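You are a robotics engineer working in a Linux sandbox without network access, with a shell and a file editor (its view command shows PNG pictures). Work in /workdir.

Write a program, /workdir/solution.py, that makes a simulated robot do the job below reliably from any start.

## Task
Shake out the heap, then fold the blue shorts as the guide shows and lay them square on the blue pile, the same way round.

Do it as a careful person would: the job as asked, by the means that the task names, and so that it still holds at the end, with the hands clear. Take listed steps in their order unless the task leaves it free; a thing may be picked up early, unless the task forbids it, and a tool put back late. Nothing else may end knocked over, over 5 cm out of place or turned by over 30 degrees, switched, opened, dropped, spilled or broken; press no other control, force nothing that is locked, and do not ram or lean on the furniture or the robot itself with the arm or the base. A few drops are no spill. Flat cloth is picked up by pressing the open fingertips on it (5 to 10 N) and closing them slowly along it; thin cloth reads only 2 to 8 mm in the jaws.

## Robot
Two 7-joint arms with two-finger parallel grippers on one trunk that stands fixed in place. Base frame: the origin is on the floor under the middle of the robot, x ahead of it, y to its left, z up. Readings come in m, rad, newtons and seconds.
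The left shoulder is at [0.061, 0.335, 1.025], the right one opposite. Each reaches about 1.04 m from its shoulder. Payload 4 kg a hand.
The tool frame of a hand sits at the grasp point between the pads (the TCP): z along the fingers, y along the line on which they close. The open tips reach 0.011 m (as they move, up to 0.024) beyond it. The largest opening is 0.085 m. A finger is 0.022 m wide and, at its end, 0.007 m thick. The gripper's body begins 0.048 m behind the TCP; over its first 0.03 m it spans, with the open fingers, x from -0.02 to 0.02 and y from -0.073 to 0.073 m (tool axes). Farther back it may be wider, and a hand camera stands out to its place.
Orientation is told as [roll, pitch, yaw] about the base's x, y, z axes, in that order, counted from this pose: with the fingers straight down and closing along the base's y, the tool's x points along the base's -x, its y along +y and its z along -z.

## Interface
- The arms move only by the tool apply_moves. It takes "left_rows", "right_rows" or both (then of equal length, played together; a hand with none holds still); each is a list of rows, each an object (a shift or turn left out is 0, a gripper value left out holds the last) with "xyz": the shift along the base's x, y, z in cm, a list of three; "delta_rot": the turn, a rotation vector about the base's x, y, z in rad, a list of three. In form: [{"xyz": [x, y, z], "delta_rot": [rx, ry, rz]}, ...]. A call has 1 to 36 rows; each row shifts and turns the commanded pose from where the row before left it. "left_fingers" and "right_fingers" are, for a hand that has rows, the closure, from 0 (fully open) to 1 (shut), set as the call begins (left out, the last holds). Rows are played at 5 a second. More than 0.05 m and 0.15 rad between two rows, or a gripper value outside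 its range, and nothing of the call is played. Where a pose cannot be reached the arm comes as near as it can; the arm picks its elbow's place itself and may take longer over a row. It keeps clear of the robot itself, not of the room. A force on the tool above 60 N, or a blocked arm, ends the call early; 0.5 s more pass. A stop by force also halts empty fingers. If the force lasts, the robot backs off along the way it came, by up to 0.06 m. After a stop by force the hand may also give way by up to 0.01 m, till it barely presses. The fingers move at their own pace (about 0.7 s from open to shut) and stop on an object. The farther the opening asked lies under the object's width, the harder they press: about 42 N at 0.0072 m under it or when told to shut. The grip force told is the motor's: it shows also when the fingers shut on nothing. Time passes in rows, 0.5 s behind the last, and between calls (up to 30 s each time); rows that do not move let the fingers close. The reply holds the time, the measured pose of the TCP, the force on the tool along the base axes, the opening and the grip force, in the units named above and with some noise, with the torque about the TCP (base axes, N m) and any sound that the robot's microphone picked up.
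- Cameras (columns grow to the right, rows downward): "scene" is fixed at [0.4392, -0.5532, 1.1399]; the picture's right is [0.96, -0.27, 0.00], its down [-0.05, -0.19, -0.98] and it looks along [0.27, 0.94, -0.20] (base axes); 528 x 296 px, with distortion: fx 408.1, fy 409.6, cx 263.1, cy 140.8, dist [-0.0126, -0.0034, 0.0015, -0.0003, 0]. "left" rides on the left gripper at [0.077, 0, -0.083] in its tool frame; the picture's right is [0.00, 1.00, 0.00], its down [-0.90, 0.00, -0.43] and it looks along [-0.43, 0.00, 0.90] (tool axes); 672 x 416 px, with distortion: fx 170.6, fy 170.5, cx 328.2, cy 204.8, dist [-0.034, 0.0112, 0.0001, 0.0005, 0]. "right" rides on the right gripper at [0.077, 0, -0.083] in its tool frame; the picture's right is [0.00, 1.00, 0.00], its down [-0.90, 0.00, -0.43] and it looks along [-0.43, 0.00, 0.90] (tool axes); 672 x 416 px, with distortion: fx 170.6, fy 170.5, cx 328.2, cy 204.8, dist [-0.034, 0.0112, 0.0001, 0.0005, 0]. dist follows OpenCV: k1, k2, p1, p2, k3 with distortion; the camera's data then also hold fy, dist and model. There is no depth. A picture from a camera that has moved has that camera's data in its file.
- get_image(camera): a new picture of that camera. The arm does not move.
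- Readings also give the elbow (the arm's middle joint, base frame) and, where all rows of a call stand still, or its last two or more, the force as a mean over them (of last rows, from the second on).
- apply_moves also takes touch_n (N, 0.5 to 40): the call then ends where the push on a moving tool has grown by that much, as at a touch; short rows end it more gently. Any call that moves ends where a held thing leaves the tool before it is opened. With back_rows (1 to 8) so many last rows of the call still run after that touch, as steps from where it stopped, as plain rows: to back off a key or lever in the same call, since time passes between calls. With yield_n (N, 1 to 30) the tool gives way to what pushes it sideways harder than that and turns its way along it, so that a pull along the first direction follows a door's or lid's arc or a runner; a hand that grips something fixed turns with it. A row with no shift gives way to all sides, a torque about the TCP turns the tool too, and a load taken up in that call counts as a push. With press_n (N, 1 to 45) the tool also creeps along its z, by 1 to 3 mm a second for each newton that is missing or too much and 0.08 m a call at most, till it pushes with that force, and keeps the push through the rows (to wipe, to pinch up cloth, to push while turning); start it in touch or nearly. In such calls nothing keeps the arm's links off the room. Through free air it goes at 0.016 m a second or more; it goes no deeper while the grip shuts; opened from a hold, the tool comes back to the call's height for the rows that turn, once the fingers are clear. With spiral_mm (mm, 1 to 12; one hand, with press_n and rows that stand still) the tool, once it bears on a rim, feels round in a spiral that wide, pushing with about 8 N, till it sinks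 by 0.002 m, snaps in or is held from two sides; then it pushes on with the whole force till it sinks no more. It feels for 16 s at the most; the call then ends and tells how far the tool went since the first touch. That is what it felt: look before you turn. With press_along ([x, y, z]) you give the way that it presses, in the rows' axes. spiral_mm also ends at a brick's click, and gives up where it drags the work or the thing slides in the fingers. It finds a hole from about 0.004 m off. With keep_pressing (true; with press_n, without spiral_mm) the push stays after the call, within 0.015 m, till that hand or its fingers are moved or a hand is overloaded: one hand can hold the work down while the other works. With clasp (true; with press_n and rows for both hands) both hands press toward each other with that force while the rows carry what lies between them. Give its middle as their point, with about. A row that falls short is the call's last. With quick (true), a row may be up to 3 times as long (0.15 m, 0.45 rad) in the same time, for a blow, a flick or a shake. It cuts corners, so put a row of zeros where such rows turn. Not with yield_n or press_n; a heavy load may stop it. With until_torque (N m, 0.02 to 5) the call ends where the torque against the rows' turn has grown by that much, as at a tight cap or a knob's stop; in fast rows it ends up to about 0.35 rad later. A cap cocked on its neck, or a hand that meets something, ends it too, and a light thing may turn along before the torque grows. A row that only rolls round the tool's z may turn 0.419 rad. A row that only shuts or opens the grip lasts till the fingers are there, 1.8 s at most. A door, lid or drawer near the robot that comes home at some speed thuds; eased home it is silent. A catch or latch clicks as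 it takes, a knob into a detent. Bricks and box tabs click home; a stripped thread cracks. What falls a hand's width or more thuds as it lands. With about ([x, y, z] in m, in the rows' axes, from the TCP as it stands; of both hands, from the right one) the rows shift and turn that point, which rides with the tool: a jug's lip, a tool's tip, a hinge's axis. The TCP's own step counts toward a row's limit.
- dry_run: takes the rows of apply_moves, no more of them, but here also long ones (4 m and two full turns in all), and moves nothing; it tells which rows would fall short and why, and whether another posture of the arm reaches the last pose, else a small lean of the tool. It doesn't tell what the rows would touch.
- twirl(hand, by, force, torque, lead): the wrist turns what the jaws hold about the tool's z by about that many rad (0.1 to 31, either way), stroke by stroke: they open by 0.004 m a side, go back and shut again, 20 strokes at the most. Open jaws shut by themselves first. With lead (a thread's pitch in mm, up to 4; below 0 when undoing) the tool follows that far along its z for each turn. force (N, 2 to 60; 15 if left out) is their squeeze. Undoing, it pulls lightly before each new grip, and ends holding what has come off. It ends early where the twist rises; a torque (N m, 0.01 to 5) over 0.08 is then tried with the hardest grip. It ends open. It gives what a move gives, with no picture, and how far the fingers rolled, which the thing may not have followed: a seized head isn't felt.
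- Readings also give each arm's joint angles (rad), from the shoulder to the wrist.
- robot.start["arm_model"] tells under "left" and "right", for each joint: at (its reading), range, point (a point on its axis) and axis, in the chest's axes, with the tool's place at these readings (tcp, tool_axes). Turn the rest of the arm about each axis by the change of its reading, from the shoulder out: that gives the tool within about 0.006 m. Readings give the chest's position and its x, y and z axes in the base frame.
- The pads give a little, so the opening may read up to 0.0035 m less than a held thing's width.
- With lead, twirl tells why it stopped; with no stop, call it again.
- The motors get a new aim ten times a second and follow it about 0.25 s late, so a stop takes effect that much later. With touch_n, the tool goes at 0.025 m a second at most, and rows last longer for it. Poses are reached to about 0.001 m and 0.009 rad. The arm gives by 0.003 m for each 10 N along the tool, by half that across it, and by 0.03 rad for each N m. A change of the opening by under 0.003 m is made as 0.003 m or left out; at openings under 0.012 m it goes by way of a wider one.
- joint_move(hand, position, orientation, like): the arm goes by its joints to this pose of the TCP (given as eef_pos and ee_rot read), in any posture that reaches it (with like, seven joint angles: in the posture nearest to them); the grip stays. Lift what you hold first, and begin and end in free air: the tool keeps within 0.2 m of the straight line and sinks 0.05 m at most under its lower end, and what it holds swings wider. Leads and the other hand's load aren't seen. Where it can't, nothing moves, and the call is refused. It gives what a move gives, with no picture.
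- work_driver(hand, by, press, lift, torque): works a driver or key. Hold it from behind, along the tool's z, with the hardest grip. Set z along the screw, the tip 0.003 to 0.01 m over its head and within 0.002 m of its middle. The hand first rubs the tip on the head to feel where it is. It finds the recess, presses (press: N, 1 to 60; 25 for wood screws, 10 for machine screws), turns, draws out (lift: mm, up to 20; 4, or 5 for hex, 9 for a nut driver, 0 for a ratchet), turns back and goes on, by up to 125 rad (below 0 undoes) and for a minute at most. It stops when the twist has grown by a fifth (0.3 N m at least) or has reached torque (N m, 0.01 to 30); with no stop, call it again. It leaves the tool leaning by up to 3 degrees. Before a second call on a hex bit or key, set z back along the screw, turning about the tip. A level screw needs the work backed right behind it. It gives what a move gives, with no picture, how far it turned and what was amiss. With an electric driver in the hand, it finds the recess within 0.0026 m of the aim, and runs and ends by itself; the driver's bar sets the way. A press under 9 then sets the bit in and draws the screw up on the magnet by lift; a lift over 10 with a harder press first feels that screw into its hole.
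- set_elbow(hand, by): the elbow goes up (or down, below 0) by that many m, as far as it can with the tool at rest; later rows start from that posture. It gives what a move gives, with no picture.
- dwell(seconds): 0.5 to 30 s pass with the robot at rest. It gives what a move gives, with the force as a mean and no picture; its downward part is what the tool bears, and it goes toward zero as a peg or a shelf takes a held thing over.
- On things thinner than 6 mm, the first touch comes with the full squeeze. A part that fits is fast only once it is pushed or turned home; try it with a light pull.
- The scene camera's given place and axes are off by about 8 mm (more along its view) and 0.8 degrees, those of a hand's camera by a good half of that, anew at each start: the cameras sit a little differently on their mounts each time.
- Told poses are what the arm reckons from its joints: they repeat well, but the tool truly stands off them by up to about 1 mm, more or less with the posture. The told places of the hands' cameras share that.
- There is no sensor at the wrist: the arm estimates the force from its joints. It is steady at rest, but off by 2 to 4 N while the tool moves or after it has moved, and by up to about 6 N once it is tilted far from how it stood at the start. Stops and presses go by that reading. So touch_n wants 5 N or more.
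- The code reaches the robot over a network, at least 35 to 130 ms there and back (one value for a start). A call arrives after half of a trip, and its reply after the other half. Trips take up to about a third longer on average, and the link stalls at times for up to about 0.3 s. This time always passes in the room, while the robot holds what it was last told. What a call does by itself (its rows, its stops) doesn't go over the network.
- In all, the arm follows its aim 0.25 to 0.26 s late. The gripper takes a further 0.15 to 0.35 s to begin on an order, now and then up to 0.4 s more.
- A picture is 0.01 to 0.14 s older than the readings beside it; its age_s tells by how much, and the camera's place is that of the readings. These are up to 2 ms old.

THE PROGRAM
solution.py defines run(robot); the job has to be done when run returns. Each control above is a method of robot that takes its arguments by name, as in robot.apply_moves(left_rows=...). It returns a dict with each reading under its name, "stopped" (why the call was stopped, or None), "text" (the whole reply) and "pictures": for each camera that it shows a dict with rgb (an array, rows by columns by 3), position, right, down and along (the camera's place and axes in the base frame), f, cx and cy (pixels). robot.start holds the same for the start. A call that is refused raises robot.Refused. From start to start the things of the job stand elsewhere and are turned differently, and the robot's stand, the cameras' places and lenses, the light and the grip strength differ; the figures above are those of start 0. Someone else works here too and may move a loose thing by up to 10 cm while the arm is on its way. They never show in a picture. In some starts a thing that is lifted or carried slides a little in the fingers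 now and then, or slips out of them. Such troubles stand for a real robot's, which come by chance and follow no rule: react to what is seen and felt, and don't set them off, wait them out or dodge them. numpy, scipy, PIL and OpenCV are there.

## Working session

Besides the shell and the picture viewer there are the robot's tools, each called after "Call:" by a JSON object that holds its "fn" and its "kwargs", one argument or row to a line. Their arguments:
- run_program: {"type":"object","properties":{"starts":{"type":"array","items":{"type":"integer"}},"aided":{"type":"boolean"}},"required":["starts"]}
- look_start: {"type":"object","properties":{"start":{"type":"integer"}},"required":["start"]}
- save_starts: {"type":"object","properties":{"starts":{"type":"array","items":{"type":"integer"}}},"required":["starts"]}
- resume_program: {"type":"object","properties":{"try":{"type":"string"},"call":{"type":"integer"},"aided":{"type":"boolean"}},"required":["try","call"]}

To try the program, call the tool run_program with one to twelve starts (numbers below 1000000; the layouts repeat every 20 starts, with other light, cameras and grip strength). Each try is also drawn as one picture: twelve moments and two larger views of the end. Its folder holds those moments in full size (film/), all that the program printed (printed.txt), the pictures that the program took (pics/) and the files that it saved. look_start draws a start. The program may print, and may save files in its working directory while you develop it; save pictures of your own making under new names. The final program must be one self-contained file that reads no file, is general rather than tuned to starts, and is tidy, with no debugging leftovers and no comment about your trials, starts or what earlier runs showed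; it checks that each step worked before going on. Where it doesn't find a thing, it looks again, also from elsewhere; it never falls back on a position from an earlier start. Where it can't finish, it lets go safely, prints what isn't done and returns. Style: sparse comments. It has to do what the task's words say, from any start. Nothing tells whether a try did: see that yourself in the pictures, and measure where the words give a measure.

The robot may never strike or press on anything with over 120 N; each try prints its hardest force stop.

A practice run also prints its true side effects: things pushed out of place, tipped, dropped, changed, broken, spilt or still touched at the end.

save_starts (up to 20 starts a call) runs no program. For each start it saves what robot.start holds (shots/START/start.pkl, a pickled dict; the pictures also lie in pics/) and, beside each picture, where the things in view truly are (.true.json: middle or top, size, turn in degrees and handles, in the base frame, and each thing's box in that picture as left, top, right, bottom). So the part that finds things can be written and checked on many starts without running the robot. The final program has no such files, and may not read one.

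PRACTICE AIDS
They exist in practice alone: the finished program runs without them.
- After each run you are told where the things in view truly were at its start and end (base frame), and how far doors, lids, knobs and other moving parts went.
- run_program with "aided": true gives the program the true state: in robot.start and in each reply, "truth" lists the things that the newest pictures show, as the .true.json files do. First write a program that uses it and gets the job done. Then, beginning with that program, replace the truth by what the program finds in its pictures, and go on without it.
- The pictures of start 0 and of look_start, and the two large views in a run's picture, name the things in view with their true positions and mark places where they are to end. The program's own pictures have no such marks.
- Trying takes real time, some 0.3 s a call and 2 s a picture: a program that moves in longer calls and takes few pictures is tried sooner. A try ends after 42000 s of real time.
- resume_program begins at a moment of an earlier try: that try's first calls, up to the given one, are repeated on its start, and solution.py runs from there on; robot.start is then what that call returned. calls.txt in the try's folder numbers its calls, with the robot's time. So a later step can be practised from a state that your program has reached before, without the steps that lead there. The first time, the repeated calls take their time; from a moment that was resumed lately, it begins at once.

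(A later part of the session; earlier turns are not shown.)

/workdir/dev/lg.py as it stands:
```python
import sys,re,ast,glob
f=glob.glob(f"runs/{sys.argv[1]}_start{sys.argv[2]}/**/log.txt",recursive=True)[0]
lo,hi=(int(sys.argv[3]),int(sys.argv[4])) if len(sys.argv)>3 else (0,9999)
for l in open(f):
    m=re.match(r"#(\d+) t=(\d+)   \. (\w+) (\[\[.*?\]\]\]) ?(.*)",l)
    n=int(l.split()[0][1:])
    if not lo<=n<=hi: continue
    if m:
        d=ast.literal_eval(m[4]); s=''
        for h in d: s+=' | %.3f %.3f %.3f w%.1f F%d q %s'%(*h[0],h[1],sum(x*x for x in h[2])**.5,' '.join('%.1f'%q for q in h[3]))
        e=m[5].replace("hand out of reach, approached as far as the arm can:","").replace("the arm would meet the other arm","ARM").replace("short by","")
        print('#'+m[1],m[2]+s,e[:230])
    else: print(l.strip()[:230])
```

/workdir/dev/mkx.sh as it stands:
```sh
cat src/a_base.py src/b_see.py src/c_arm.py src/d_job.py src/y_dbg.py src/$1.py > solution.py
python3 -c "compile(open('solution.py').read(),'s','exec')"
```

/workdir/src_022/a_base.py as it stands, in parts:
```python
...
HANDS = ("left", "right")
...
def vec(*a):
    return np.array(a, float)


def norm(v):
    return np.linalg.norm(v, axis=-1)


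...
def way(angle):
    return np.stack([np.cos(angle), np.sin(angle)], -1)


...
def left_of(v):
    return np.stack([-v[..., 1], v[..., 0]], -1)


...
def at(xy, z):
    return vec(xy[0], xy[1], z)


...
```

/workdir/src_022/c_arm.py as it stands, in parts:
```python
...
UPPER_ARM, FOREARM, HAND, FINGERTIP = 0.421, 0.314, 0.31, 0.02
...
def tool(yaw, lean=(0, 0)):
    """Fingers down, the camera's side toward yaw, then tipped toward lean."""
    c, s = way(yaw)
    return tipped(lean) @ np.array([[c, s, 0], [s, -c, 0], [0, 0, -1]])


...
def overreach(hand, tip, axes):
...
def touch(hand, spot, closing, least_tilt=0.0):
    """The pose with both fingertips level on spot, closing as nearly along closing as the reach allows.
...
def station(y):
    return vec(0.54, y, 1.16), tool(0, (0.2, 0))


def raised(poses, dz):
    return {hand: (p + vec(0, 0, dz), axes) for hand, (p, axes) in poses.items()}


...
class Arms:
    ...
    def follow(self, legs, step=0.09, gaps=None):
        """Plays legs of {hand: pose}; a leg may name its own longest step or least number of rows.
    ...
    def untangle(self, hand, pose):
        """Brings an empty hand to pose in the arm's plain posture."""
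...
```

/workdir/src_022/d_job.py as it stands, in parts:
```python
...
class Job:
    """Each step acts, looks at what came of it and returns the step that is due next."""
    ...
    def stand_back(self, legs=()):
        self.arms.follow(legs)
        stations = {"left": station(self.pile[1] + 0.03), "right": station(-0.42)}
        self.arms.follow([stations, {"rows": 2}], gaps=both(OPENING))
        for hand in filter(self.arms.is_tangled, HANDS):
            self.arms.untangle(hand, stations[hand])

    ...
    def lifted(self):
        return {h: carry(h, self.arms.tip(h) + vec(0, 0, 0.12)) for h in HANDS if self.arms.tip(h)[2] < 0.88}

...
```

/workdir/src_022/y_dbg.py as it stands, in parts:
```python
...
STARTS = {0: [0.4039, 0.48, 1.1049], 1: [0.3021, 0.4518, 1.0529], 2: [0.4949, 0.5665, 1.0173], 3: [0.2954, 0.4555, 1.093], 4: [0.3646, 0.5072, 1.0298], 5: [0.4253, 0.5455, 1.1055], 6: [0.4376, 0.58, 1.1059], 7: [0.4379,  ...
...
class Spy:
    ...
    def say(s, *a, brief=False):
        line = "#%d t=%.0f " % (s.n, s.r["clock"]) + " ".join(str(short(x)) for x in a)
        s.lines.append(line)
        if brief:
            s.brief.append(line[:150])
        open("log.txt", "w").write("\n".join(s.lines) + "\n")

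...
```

View /workdir/v/b.png

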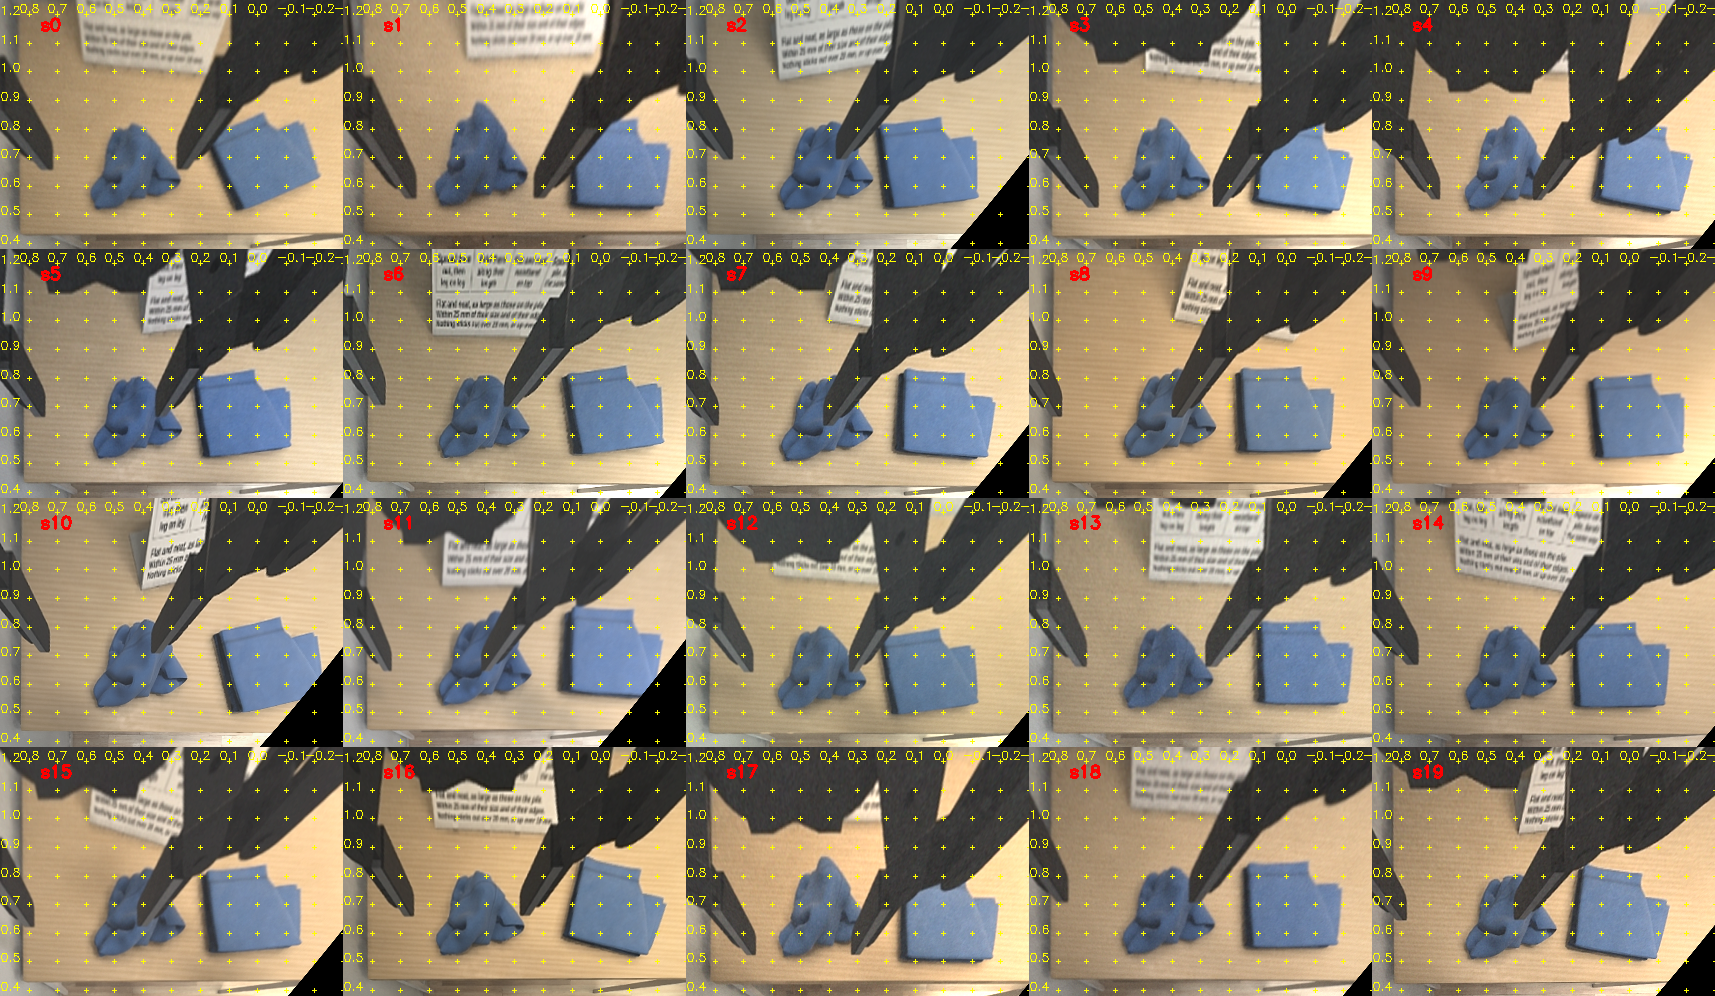

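```bash
cd /workdir && python3 dev/tv.py 022 '0:survey:0,0:survey:1,2:survey:0,2:survey:1,2:survey:2,3:survey:0,3:survey:1,4:survey:2,4:survey:3,1:survey:0,5:survey:0,6:survey:0,7:survey:0,0:survey:2,6:survey:1' 0.38,1.02,-0.82,-0.02 0.0022 5; for s in 0 1 2 3 4 5 6 7; do echo s$s; grep -A1 -E "^#[0-9]+ t=[0-9]+ (survey)" runs/022_start$s/log.txt | grep true | head -4| cut -c1-170; done
```

```text
s0
#44 t=113     true [[0.77, -0.684, 0.748], [0.636, -0.188, 0.754], [0.716, -0.211, 0.745], [0.648, -0.574, 0.743]] [0.683, -0.389, 0.737] 0.5 0.796
#66 t=163     true [[0.848, -0.756, 0.765], [0.464, -0.28, 0.75], [0.895, -0.119, 0.753], [0.662, -0.401, 0.736]] [0.795, -0.255, 0.738] 0.64 0.779
#79 t=194     true [[0.84, -0.737, 0.761], [0.873, -0.127, 0.763], [0.457, -0.229, 0.745], [0.448, -0.607, 0.755]] [0.449, -0.42, 0.739] 0.72 0.786
#89 t=218     true [[0.949, -0.649, 0.75], [0.853, -0.096, 0.757], [0.42, -0.255, 0.739], [0.487, -0.627, 0.745]] [0.448, -0.444, 0.74] 0.89 0.781
s1
#44 t=112     true [[0.745, -0.641, 0.764], [0.87, -0.156, 0.744], [0.561, -0.325, 0.745], [0.623, -0.69, 0.754]] [0.59, -0.514, 0.737] 0.61 0.8
#54 t=136     true [[0.876, -0.681, 0.736], [0.92, -0.167, 0.75], [0.449, -0.257, 0.737], [0.467, -0.617, 0.738]] [0.474, -0.443, 0.736] 0.88 0.767
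#67 t=166     true [[0.583, -0.717, 0.742], [0.619, -0.709, 0.758], [0.787, -0.264, 0.745], [0.778, -0.305, 0.747]] [0.632, -0.21, 0.739] 0.45 0.777
#97 t=223     true [[0.707, -0.14, 0.78], [0.644, -0.155, 0.768], [0.807, -0.053, 0.777], [0.787, -0.072, 0.779]] [0.797, 0.105, 0.767] 0.31 0.796
s2
#44 t=116     true [[0.647, -0.698, 0.753], [0.85, -0.078, 0.754], [0.527, -0.262, 0.744], [0.513, -0.456, 0.745]] [0.543, -0.407, 0.737] 0.62 0.797
#64 t=166     true [[0.722, -0.704, 0.749], [0.873, -0.053, 0.75], [0.594, -0.43, 0.76], [0.808, -0.676, 0.782]] [0.682, -0.565, 0.738] 0.58 0.8
#84 t=217     true [[0.842, -0.052, 0.753], [0.466, -0.566, 0.751], [0.855, -0.669, 0.762], [0.653, -0.467, 0.74]] [0.786, -0.599, 0.737] 0.59 0.77
#97 t=244     true [[0.881, -0.062, 0.767], [0.851, -0.659, 0.769], [0.466, -0.557, 0.751], [0.457, -0.194, 0.752]] [0.453, -0.377, 0.74] 0.74 0.776
s3
#44 t=113     true [[0.706, -0.624, 0.762], [0.885, -0.151, 0.763], [0.553, -0.366, 0.737], [0.64, -0.716, 0.758]] [0.602, -0.554, 0.736] 0.57 0.787
#64 t=168     true [[0.471, -0.631, 0.75], [0.873, -0.137, 0.754], [0.631, -0.512, 0.779], [0.846, -0.746, 0.77]] [0.71, -0.629, 0.741] 0.59 0.779
#77 t=194     true [[0.897, -0.739, 0.782], [0.886, -0.155, 0.742], [0.501, -0.224, 0.746], [0.469, -0.597, 0.746]] [0.478, -0.417, 0.737] 0.7 0.782
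#87 t=217     true [[0.898, -0.673, 0.748], [0.908, -0.203, 0.745], [0.449, -0.251, 0.741], [0.453, -0.621, 0.744]] [0.457, -0.446, 0.736] 0.79 0.773
s4
#24 t=51     true [[0.585, 0.153, 0.736], [0.436, 0.307, 0.738], [0.58, 0.404, 0.741], [0.79, 0.34, 0.737]] [0.744, 0.39, 0.772] 0.37 0.81
#41 t=95     true [[0.608, -0.344, 0.736], [0.459, -0.378, 0.736], [0.653, -0.218, 0.759], [0.578, -0.273, 0.736]] [0.651, -0.204, 0.743] 0.23 0.836
#64 t=153     true [[0.836, -0.153, 0.767], [0.716, -0.625, 0.737], [0.755, -0.737, 0.737], [0.627, -0.522, 0.755]] [0.605, -0.609, 0.737] 0.52 0.795
#84 t=202     true [[0.876, -0.119, 0.74], [0.494, -0.608, 0.753], [0.838, -0.756, 0.745], [0.589, -0.475, 0.751]] [0.706, -0.617, 0.747] 0.56 0.779
s5
#44 t=112     true [[0.782, -0.672, 0.748], [0.794, -0.127, 0.736], [0.601, -0.233, 0.743], [0.621, -0.596, 0.751]] [0.608, -0.42, 0.737] 0.57 0.795
#54 t=138     true [[0.909, -0.627, 0.75], [0.909, -0.086, 0.756], [0.456, -0.177, 0.743], [0.452, -0.563, 0.742]] [0.451, -0.37, 0.737] 0.92 0.764
#64 t=161     true [[0.905, -0.643, 0.75], [0.905, -0.088, 0.755], [0.466, -0.188, 0.739], [0.457, -0.568, 0.744]] [0.452, -0.38, 0.737] 0.91 0.766
#74 t=184     true [[0.9, -0.64, 0.751], [0.894, -0.076, 0.755], [0.466, -0.184, 0.741], [0.463, -0.566, 0.744]] [0.451, -0.376, 0.737] 0.91 0.765
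s6
#44 t=112     true [[0.76, -0.622, 0.74], [0.66, -0.191, 0.751], [0.722, -0.188, 0.744], [0.623, -0.549, 0.75]] [0.668, -0.368, 0.737] 0.49 0.777
#57 t=142     true [[0.756, -0.695, 0.74], [0.844, -0.139, 0.755], [0.502, -0.338, 0.745], [0.574, -0.697, 0.753]] [0.533, -0.517, 0.737] 0.65 0.779
#67 t=164     true [[0.947, -0.656, 0.753], [0.88, -0.111, 0.76], [0.433, -0.253, 0.746], [0.479, -0.62, 0.75]] [0.453, -0.437, 0.737] 0.9 0.79
#77 t=187     true [[0.945, -0.636, 0.752], [0.863, -0.113, 0.759], [0.436, -0.25, 0.744], [0.474, -0.622, 0.747]] [0.447, -0.436, 0.737] 0.88 0.791
s7
#44 t=111     true [[0.717, -0.672, 0.736], [0.587, -0.169, 0.748], [0.786, -0.154, 0.737], [0.691, -0.5, 0.736]] [0.751, -0.333, 0.736] 0.58 0.779
#57 t=142     true [[0.761, -0.732, 0.738], [0.88, -0.108, 0.753], [0.489, -0.321, 0.742], [0.59, -0.678, 0.763]] [0.533, -0.51, 0.737] 0.67 0.775
#67 t=166     true [[0.881, -0.68, 0.755], [0.913, -0.143, 0.75], [0.458, -0.225, 0.742], [0.452, -0.595, 0.746]] [0.451, -0.414, 0.737] 0.9 0.769
#77 t=192     true [[0.89, -0.667, 0.755], [0.877, -0.141, 0.753], [0.461, -0.22, 0.741], [0.46, -0.59, 0.739]] [0.455, -0.411, 0.737] 0.85 0.773
```

View /workdir/v/b.png

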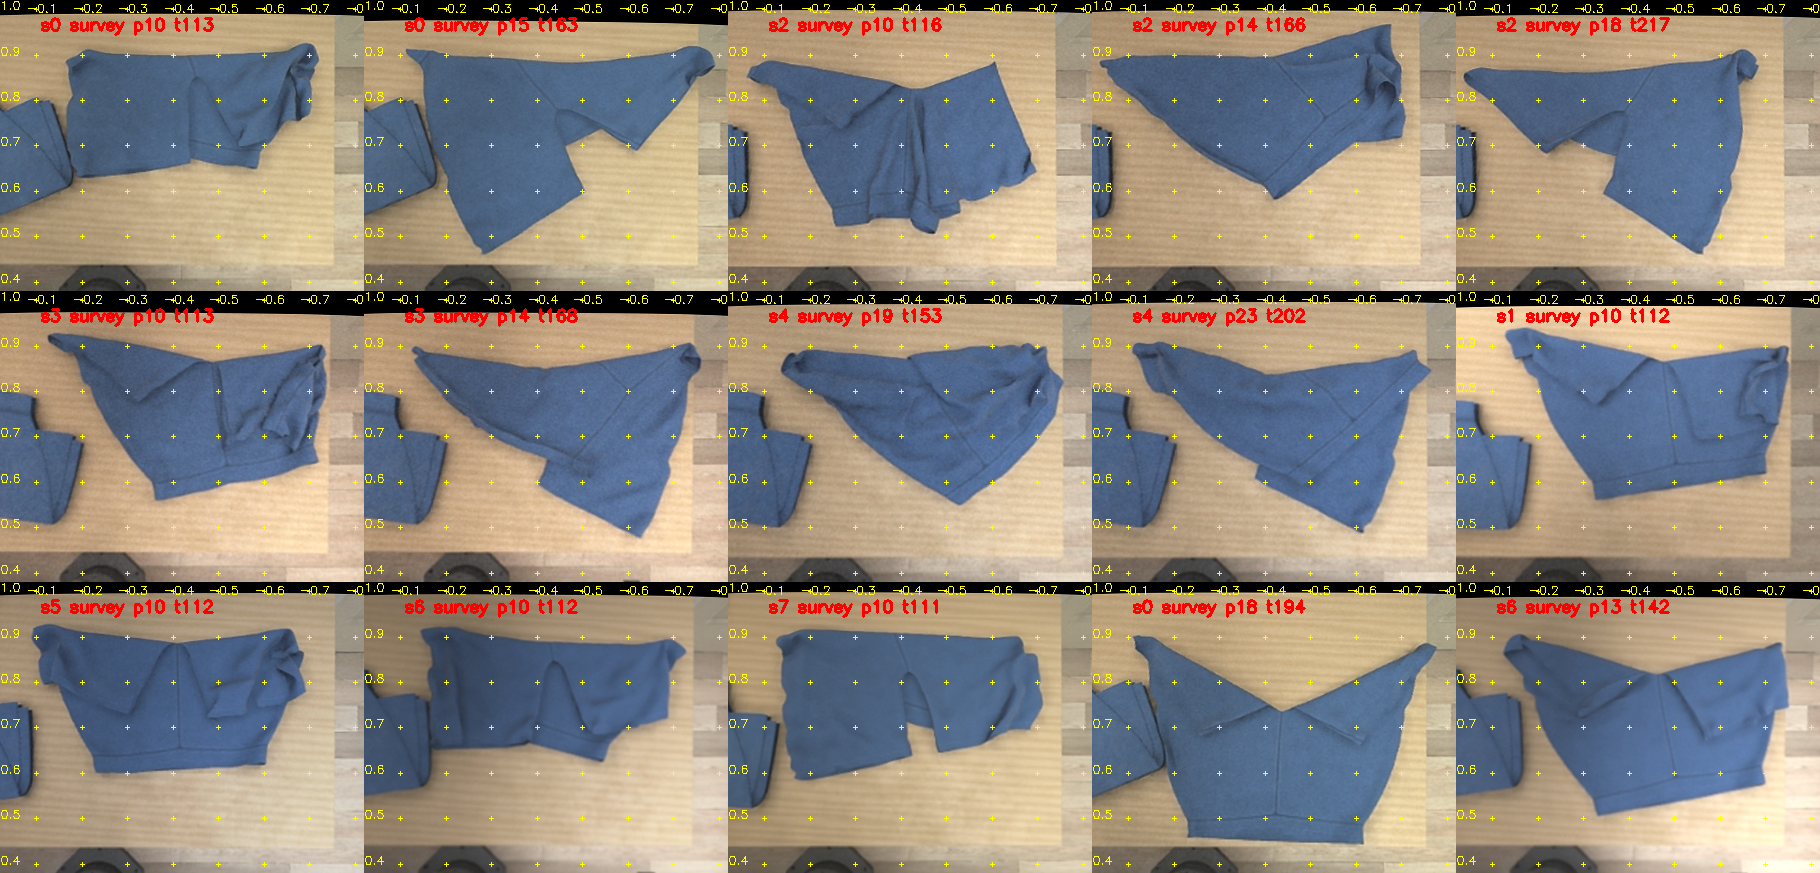

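```bash
cd /workdir && python3 dev/tv.py 022 '1:p21,6:p27' 0.44,0.92,-0.28,0.24 0.0007 4 0.775; cp v/b.png v/c.png; ls runs/022_start6 runs/022_start6/film
```

```text
runs/022_start6:
calls.txt
film
film.png
log.txt
pics
printed.txt
solution.py

runs/022_start6/film:
00_0s.png
01_24s.png
02_46s.png
03_69s.png
04_92s.png
05_116s.png
06_150s.png
07_182s.png
08_211s.png
09_229s.png
10_284s.png
11_332s.png
```

View /workdir/v/c.png

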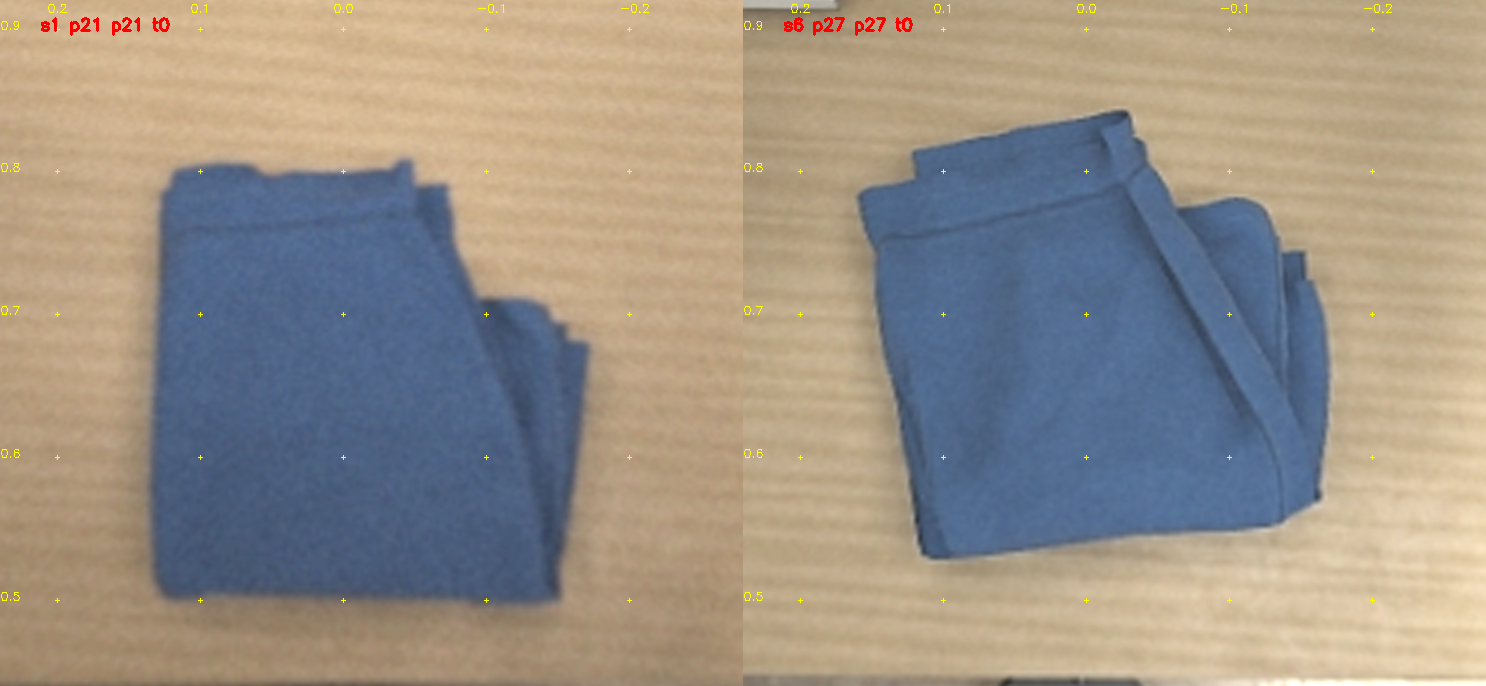

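View /workdir/runs/022_start6/film.png

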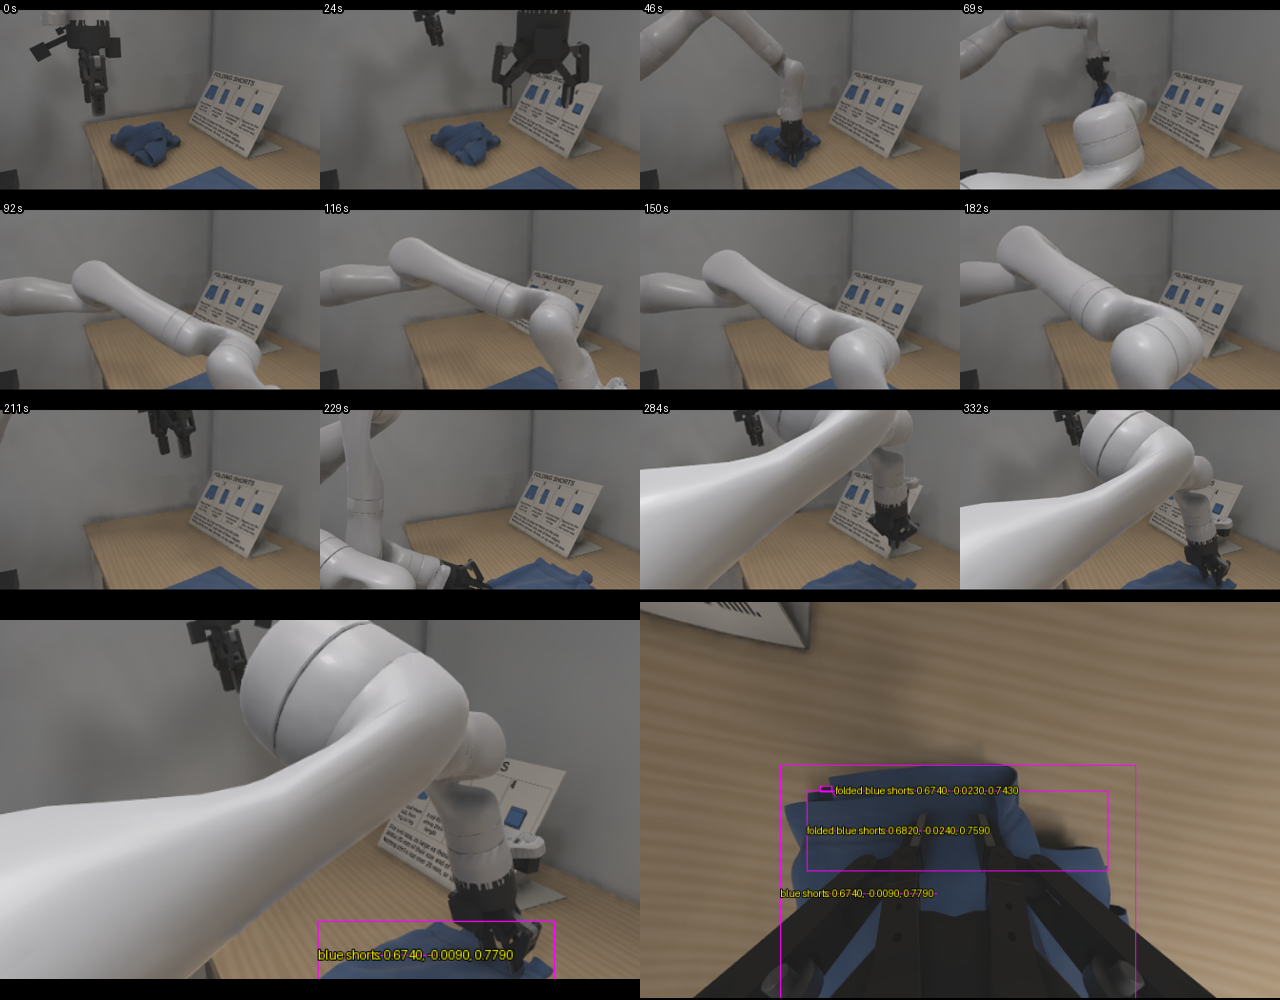

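```bash
cd /workdir && python3 dev/lg.py 022 6 89 115 | grep -v true | cut -c1-260; python3 dev/lg.py 022 1 55 66 | grep -v true | cut -c1-260;python3 dev/lg.py 022 1 89 93 | grep -v true | cut -c1-260
```

```text
#89 t=211 survey p23 0.109
#89 t=211 STEP fold_onto_pile
#89 t=211 fold2 p23 [0.62, -0.205, 4.142] [[0.502, -0.423], [0.695, -0.575]] [0.166, 0.246, 0.491, 0.972, -0.015, -0.041, [-0.008, 0.015]]
#90 214 | 0.519 -0.436 0.762 w75.1 F2 q 1.1 1.4 -0.1 0.6 0.7 0.6 -0.8 | 0.666 -0.552 0.761 w75.5 F1 q -0.5 1.1 -0.4 1.0 0.4 1.1 -0.5 
#91 215 | 0.519 -0.437 0.757 w75.5 F6 q 1.1 1.4 -0.1 0.6 0.7 0.6 -0.9 | 0.667 -0.553 0.755 w75.5 F3 q -0.5 1.1 -0.4 1.0 0.4 1.1 -0.5 
#92 219 | 0.521 -0.441 0.764 w10.7 F11 q 1.1 1.4 -0.1 0.6 0.7 0.6 -0.9 | 0.669 -0.553 0.765 w9.2 F10 q -0.5 1.1 -0.4 1.0 0.4 1.1 -0.5 
#93 224 | 0.757 0.100 1.084 w6.7 F2 q 0.2 0.8 -0.5 0.7 0.6 1.3 0.8 | 0.781 -0.088 1.087 w6.7 F4 q 0.2 0.8 -0.3 0.7 0.3 1.1 -1.9 
#94 t=224 hang2 p24 0.19 [6.7, 6.7]
#95 229 | 0.543 0.067 0.796 w6.3 F2 q 0.7 1.0 -0.2 2.3 2.4 1.2 -1.6 | 0.568 -0.121 0.798 w6.7 F7 q 1.5 1.4 1.1 2.2 0.1 -0.5 -3.0 
#96 t=229 laid2 p25 0.003
#97 231 | 0.541 0.069 0.796 w28.5 F5 q 0.7 1.0 -0.2 2.3 2.4 1.2 -1.6 | 0.567 -0.128 0.797 w28.1 F3 q 1.5 1.4 1.1 2.2 0.1 -0.5 -2.9 
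#98 235 | 0.604 0.072 0.963 w28.5 F1 q 0.1 0.8 -0.7 1.1 0.6 1.3 0.6 | 0.631 -0.116 0.965 w28.1 F1 q 0.4 0.7 0.1 1.1 -0.0 1.2 -1.8 
#98 t=235 STEP smooth
#99 237 | 0.613 0.118 0.950 w0.0 F1 q 0.1 0.8 -0.5 1.0 0.4 1.4 -0.2 | 0.656 -0.179 0.950 w0.0 F2 q -0.1 1.0 -1.1 0.9 0.9 1.6 -0.4 
#100 240 | 0.782 0.145 0.859 w0.0 F2 q -0.0 1.2 -0.6 0.6 0.2 1.2 0.0 | 0.735 -0.158 0.857 w0.0 F2 q -0.3 1.2 -1.2 0.9 0.9 1.2 -0.3 
#101 243 | 0.543 0.095 0.858 w0.0 F1 q -0.1 0.7 -0.7 1.7 0.3 0.6 -0.1 | 0.805 -0.035 0.858 w0.0 F2 q 0.1 1.3 -1.2 0.5 0.9 1.2 -0.1 
#102 245 | 0.623 0.111 0.857 w0.0 F1 q -0.1 0.8 -0.6 1.4 0.3 0.7 -0.1 | 0.801 -0.010 0.856 w0.0 F2 q 0.1 1.3 -1.1 0.6 0.9 1.1 -0.2 
#103 248 | 0.697 0.126 0.858 w0.0 F2 q -0.1 1.0 -0.6 1.1 0.3 0.9 -0.0 | 0.577 -0.161 0.858 w0.0 F1 q -0.5 1.0 -1.2 1.6 0.9 0.9 -0.6 
#104 251 | 0.554 0.016 0.858 w0.0 F2 q 0.1 0.8 -0.6 1.6 0.3 0.6 -0.1 | 0.659 -0.154 0.857 w0.0 F2 q -0.4 1.1 -1.2 1.3 0.9 1.0 -0.4 
#105 252 | 0.557 0.009 0.979 w0.0 F2 q 0.5 0.7 -0.2 1.0 0.1 1.4 -0.1 | 0.661 -0.147 0.978 w0.0 F1 q 0.1 0.9 -0.7 0.8 0.6 1.6 -0.2 
#106 254 | 0.540 0.007 1.160 w85.1 F2 q 0.6 0.6 -0.1 0.7 0.2 1.7 -0.6 | 0.540 -0.420 1.161 w85.1 F1 q -0.7 0.4 -0.9 1.2 0.3 1.5 -0.0 
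#109 t=254 placed p28 [0.022, -0.009, -0.002, -0.014, 0.001, -0.005, -0.002, 0.0] 1.0
#109 t=254 STEP take_off_pile
#110 256 | 0.540 0.007 1.160 w85.1 F1 q 0.6 0.6 -0.1 0.7 0.2 1.7 -0.7 | 0.540 -0.420 1.159 w85.1 F1 q -0.7 0.4 -0.9 1.2 0.3 1.5 -0.0 
#111 258 | 0.540 0.448 1.160 w85.1 F3 q -0.2 0.3 0.1 1.2 -0.1 1.5 0.3 | 0.540 -0.420 1.159 w85.1 F1 q -0.7 0.4 -0.9 1.2 0.3 1.5 -0.0 
#112 261 | 0.540 0.448 1.160 w85.1 F2 q -0.2 0.3 0.1 1.2 -0.1 1.5 0.3 | 0.777 0.010 0.811 w35.2 F2 q 0.4 1.3 -0.6 0.5 0.7 1.1 -0.6 
#113 262 | 0.540 0.448 1.160 w85.1 F2 q -0.2 0.3 0.1 1.2 -0.1 1.5 0.3 | 0.777 0.010 0.808 w35.2 F2 q 0.4 1.3 -0.6 0.5 0.7 1.1 -0.6 
#114 265 | 0.540 0.448 1.160 w85.1 F2 q -0.2 0.3 0.1 1.2 -0.1 1.5 0.3 | 0.778 0.009 0.798 w0.0 F5 q 0.4 1.3 -0.6 0.6 0.7 1.1 -0.6 
#114 t=265 TROUBLE a pinch caught no cloth
#114 t=265 STEP recover
#115 266 | 0.540 0.448 1.160 w85.1 F2 q -0.2 0.3 0.1 1.2 -0.1 1.5 0.3 | 0.776 0.007 0.913 w0.0 F2 q 0.3 1.1 -0.7 0.6 0.7 1.1 -0.2 
#55 139 | 0.490 -0.428 0.762 w48.0 F2 q 1.3 1.3 0.1 0.8 1.1 0.6 -1.6 | 0.862 -0.431 0.763 w84.8 F1 q -0.4 1.3 -0.8 1.0 1.1 0.7 -0.4 
#56 140 | 0.491 -0.429 0.759 w48.0 F5 q 1.3 1.3 0.1 0.8 1.1 0.6 -1.6 | 0.862 -0.431 0.755 w84.8 F0 q -0.4 1.3 -0.8 1.0 1.1 0.6 -0.5 
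#57 146 | 0.493 -0.432 0.761 w6.7 F10 q 1.3 1.4 0.1 0.8 1.1 0.6 -1.6 | 0.865 -0.432 0.763 w4.0 F11 q -0.4 1.3 -0.8 1.0 1.1 0.6 -0.5 
#58 150 | 0.607 -0.170 1.121 w6.0 F7 q 0.5 0.7 -0.6 1.0 0.8 1.0 0.2 | 0.760 -0.510 1.125 w3.5 F4 q -0.6 0.8 -0.9 0.8 0.7 1.2 -1.2 
#59 t=150 hang1 p14
#60 156 | 0.616 -0.231 0.772 w6.0 F4 q 0.6 1.2 -0.6 1.1 1.2 0.6 0.5 | 0.420 -0.545 0.772 w3.5 F1 q -0.5 0.6 0.1 2.2 1.0 -0.0 -2.6 
#61 157 | 0.616 -0.232 0.772 w30.0 F2 q 0.6 1.2 -0.6 1.1 1.2 0.6 0.5 | 0.420 -0.545 0.773 w30.5 F2 q -0.5 0.6 0.1 2.2 1.0 -0.0 -2.6 
#62 159 | 0.604 -0.223 0.882 w30.0 F3 q 0.6 1.0 -0.7 1.1 1.1 0.7 0.6 | 0.414 -0.541 0.886 w30.5 F2 q -1.0 0.4 -0.6 2.1 0.6 0.4 -2.2 
#63 162 | 0.540 0.001 1.161 w85.3 F1 q 0.6 0.6 -0.3 0.7 0.3 1.7 -0.7 | 0.540 -0.420 1.160 w84.8 F1 q -0.9 0.6 -1.4 1.2 0.6 1.6 -0.3 
#64 166 | 0.540 0.000 1.160 w85.3 F0 q 0.6 0.6 -0.3 0.7 0.3 1.7 -0.7 | 0.540 -0.419 1.160 w84.8 F2 q -0.2 0.3 -0.0 1.2 -0.0 1.5 0.2 
#65 t=166 pile p15 [0.642, -0.029, -0.031] 0.946
#89 213 | 0.539 0.451 1.160 w85.3 F1 q -0.2 0.3 0.1 1.2 -0.1 1.5 0.3 | 0.541 -0.420 1.159 w85.3 F1 q -0.7 0.4 -0.8 1.2 0.3 1.5 -0.0 
#90 216 | 0.540 0.450 1.160 w85.3 F2 q -0.2 0.3 0.1 1.2 -0.1 1.5 0.3 | 0.741 -0.012 0.811 w35.5 F2 q 0.4 1.2 -0.5 0.6 0.6 1.2 -0.7 
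#91 217 | 0.540 0.450 1.160 w85.3 F2 q -0.2 0.3 0.1 1.2 -0.1 1.5 0.3 | 0.741 -0.012 0.809 w35.5 F3 q 0.4 1.2 -0.5 0.6 0.6 1.2 -0.7 
#92 218 | 0.540 0.450 1.160 w85.3 F2 q -0.2 0.3 0.1 1.2 -0.1 1.5 0.3 | 0.741 -0.012 0.808 w0.0 F2 q 0.4 1.2 -0.5 0.6 0.6 1.2 -0.7 
#92 t=218 TROUBLE a pinch caught no cloth
#92 t=218 STEP recover
#93 220 | 0.540 0.450 1.160 w85.3 F2 q -0.2 0.3 0.1 1.2 -0.1 1.5 0.3 | 0.740 -0.014 0.928 w0.0 F1 q 0.2 1.1 -0.8 0.7 0.7 1.3 -0.2 
```

```bash
cd /workdir && cat > src/z_reach.py <<'E'


def run(robot):
    spy = Spy(robot, 900)
    job = Job(spy)
    arms = job.arms
    k = min(STARTS, key=lambda i: norm(vec(*STARTS[i]) - robot.start["left_eef_pos"]))
    job.pile = vec(0.66, 0.0, 0)
    arms.untangle("left", station(0.45))
    arms.untangle("right", station(0.0))
    def pose(spot, yaw, tilt):
        axes = tool(yaw, tilt * way(yaw))
        return spot - FINGERTIP * axes[:, 2] + at(0.01 * tilt * way(yaw), 0.011 * np.sin(tilt)), axes
    cases = {0: [(0.49, -0.345, 0.0, t, 0.87) for t in (0.7, 0.85, 1.0)] + [(0.49, -0.355, -0.15, t, 0.87) for t in (0.6, 0.75, 0.9)],
             1: [(0.49, -0.32, 0.0, t, 0.87) for t in (0.55, 0.7, 0.85)] + [(0.49, -0.355, -0.3, t, 0.87) for t in (0.55, 0.7, 0.85)],
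             2: [(0.50, -0.335, 0.0, t, 0.71) for t in (0.7, 0.85)] + [(0.51, -0.335, -0.15, t, 0.71) for t in (0.6, 0.75)] + [(0.52, -0.335, -0.3, t, 0.71) for t in (0.55, 0.7)],
             3: [(0.49, -0.29, 0.0, t, 0.87) for t in (0.45, 0.6, 0.75)] + [(0.47, -0.345, -0.1, t, 0.87) for t in (0.55, 0.7, 0.85)]}[k]
    for x, y, yaw, tilt, xr in cases:
        try:
            job.stand_back([job.lifted()])
            left = pose(vec(x, y, 0.745), yaw, tilt)
            axis = way(yaw if xr < 0.8 else 0.0)
            right = touch("right", at(vec(x, y) + (xr - x) * axis, 0.745), left_of(axis), 0.55 if xr > 0.8 else 0.0)[0]
            poses = {"left": left, "right": right}
            miss = arms.follow([raised(poses, 0.07), dict(raised(poses, 0.02), step=0.05), dict(raised(poses, 0.002), step=0.018)], gaps={"left": 0.045, "right": 0.085})
            err = [norm(Rotation.from_matrix(arms.pose(h)[1] @ poses[h][1].T).as_rotvec()) for h in HANDS]
            spy.say("CASE", x, y, yaw, tilt, xr, "over", overreach("left", vec(x, y, 0.745), left[1]), "miss", miss, err, brief=True)
        except Trouble as e:
            spy.say("CASE", x, y, yaw, tilt, xr, "TROUBLE", e, brief=True)
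    job.stand_back([job.lifted()])
    print("\n".join(spy.brief))
E
sh dev/mkx.sh z_reach
```

```text
(no output)
```

Call:
{"fn": "run_program", "kwargs": {
  "starts": [0,1,2,3],
  "aided": true
}}

```text
start 0: the program ran to its end; ended at 85 s after 25 calls; force stops 0; side effects: none; picture: runs/023_start0/film.png
truly, at the start (base frame, m): blue shorts middle [0.641, 0.435, 0.767], its own corners (two of the hem, then the upper outer ends) [[0.619, 0.484, 0.736], [0.604, 0.354, 0.736], [0.617, 0.365, 0.763], [0.591, 0.42, 0.737]], the middle of its top edge [0.672, 0.358, 0.803], 21% lying open; folded blue shorts middle [0.688, -0.013, 0.759], turned -66.0 degrees; folded blue shorts middle [0.669, -0.005, 0.743], turned -67.0 degrees
truly, at the end (base frame, m): blue shorts middle [0.641, 0.435, 0.767], its own corners (two of the hem, then the upper outer ends) [[0.619, 0.484, 0.736], [0.604, 0.354, 0.736], [0.617, 0.365, 0.763], [0.591, 0.42, 0.737]], the middle of its top edge [0.672, 0.358, 0.803], 21% lying open; folded blue shorts middle [0.688, -0.013, 0.759], turned -66.0 degrees; folded blue shorts middle [0.669, -0.005, 0.743], turned -67.0 degrees
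#5 t=28 CASE 0.49 -0.345 0.0 0.7 0.87 over 0.009 miss 0.001 [0.005, 0.005]
#10 t=46 CASE 0.49 -0.345 0.0 0.85 0.87 over 0.002 miss 0.001 [0.008, 0.004]
#14 t=60 CASE 0.49 -0.345 0.0 1.0 0.87 over 0.0 miss 0.001 [0.005, 0.004]
#17 t=67 CASE 0.49 -0.355 -0.15 0.6 0.87 over 0.001 miss 0.0 [0.006, 0.006]
#20 t=73 CASE 0.49 -0.355 -0.15 0.75 0.87 over 0.0 miss 0.001 [0.004, 0.007]
#23 t=80 CASE 0.49 -0.355 -0.15 0.9 0.87 over 0.0 miss 0.001 [0.002, 0.004]

start 1: the program ran to its end; ended at 74 s after 24 calls; force stops 0; side effects: none; picture: runs/023_start1/film.png
truly, at the start (base frame, m): blue shorts middle [0.641, 0.435, 0.767], its own corners (two of the hem, then the upper outer ends) [[0.62, 0.484, 0.736], [0.604, 0.354, 0.736], [0.617, 0.365, 0.763], [0.591, 0.42, 0.737]], the middle of its top edge [0.672, 0.358, 0.803], 21% lying open; folded blue shorts middle [0.639, -0.03, 0.759], turned -91.0 degrees; folded blue shorts middle [0.628, -0.035, 0.743], turned -92.0 degrees
truly, at the end (base frame, m): blue shorts middle [0.641, 0.435, 0.767], its own corners (two of the hem, then the upper outer ends) [[0.62, 0.484, 0.736], [0.604, 0.354, 0.736], [0.617, 0.365, 0.763], [0.591, 0.42, 0.737]], the middle of its top edge [0.672, 0.358, 0.803], 21% lying open; folded blue shorts middle [0.639, -0.03, 0.759], turned -91.0 degrees; folded blue shorts middle [0.628, -0.035, 0.743], turned -92.0 degrees
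#6 t=29 CASE 0.49 -0.32 0.0 0.55 0.87 over 0.0 miss 0.001 [0.01, 0.005]
#10 t=37 CASE 0.49 -0.32 0.0 0.7 0.87 over 0.0 miss 0.001 [0.005, 0.003]
#13 t=47 CASE 0.49 -0.32 0.0 0.85 0.87 over 0.0 miss 0.001 [0.003, 0.002]
#16 t=54 CASE 0.49 -0.355 -0.3 0.55 0.87 over 0.0 miss 0.001 [0.003, 0.005]
#19 t=61 CASE 0.49 -0.355 -0.3 0.7 0.87 over 0.0 miss 0.002 [0.005, 0.002]
#22 t=68 CASE 0.49 -0.355 -0.3 0.85 0.87 over 0.0 miss 0.001 [0.004, 0.006]

start 2: the program ran to its end; ended at 66 s after 22 calls; force stops 0; side effects: none; picture: runs/023_start2/film.png
truly, at the start (base frame, m): blue shorts middle [0.641, 0.435, 0.767], its own corners (two of the hem, then the upper outer ends) [[0.62, 0.484, 0.736], [0.604, 0.354, 0.736], [0.617, 0.365, 0.763], [0.591, 0.42, 0.737]], the middle of its top edge [0.672, 0.358, 0.803], 21% lying open; folded blue shorts middle [0.668, 0.08, 0.759], turned -83.0 degrees; folded blue shorts middle [0.659, 0.079, 0.743], turned -84.0 degrees
truly, at the end (base frame, m): blue shorts middle [0.641, 0.435, 0.767], its own corners (two of the hem, then the upper outer ends) [[0.62, 0.484, 0.736], [0.604, 0.354, 0.736], [0.617, 0.365, 0.763], [0.591, 0.42, 0.737]], the middle of its top edge [0.672, 0.358, 0.803], 21% lying open; folded blue shorts middle [0.668, 0.08, 0.759], turned -83.0 degrees; folded blue shorts middle [0.659, 0.079, 0.743], turned -84.0 degrees
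#5 t=25 CASE 0.5 -0.335 0.0 0.7 0.71 over 0.003 miss 0.001 [0.005, 0.004]
#8 t=36 CASE 0.5 -0.335 0.0 0.85 0.71 over 0.0 miss 0.001 [0.004, 0.002]
#11 t=43 CASE 0.51 -0.335 -0.15 0.6 0.71 over 0.0 miss 0.001 [0.006, 0.004]
#14 t=49 CASE 0.51 -0.335 -0.15 0.75 0.71 over 0.0 miss 0.001 [0.008, 0.004]
#17 t=55 CASE 0.52 -0.335 -0.3 0.55 0.71 over 0.0 miss 0.001 [0.006, 0.006]
#20 t=62 CASE 0.52 -0.335 -0.3 0.7 0.71 over 0.0 miss 0.001 [0.005, 0.003]

start 3: the program ran to its end; ended at 74 s after 26 calls; force stops 0; side effects: none; picture: runs/023_start3/film.png
truly, at the start (base frame, m): blue shorts middle [0.641, 0.435, 0.767], its own corners (two of the hem, then the upper outer ends) [[0.619, 0.484, 0.736], [0.604, 0.354, 0.736], [0.617, 0.365, 0.763], [0.591, 0.42, 0.737]], the middle of its top edge [0.672, 0.358, 0.803], 21% lying open; folded blue shorts middle [0.653, -0.045, 0.759], turned -97.0 degrees; folded blue shorts middle [0.642, -0.041, 0.743], turned -98.0 degrees
truly, at the end (base frame, m): blue shorts middle [0.641, 0.435, 0.767], its own corners (two of the hem, then the upper outer ends) [[0.619, 0.484, 0.736], [0.604, 0.354, 0.736], [0.617, 0.365, 0.763], [0.591, 0.42, 0.737]], the middle of its top edge [0.672, 0.358, 0.803], 21% lying open; folded blue shorts middle [0.653, -0.045, 0.759], turned -97.0 degrees; folded blue shorts middle [0.642, -0.041, 0.743], turned -98.0 degrees
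#5 t=24 CASE 0.49 -0.29 0.0 0.45 0.87 over 0.0 miss 0.001 [0.007, 0.007]
#9 t=33 CASE 0.49 -0.29 0.0 0.6 0.87 over 0.0 miss 0.001 [0.0, 0.006]
#12 t=42 CASE 0.49 -0.29 0.0 0.75 0.87 over 0.0 miss 0.001 [0.005, 0.004]
#17 t=53 CASE 0.47 -0.345 -0.1 0.55 0.87 over 0.0 miss 0.001 [0.009, 0.005]
#21 t=61 CASE 0.47 -0.345 -0.1 0.7 0.87 over 0.0 miss 0.002 [0.007, 0.003]
#24 t=70 CASE 0.47 -0.345 -0.1 0.85 0.87 over 0.0 miss 0.001 [0.006, 0.008]
```

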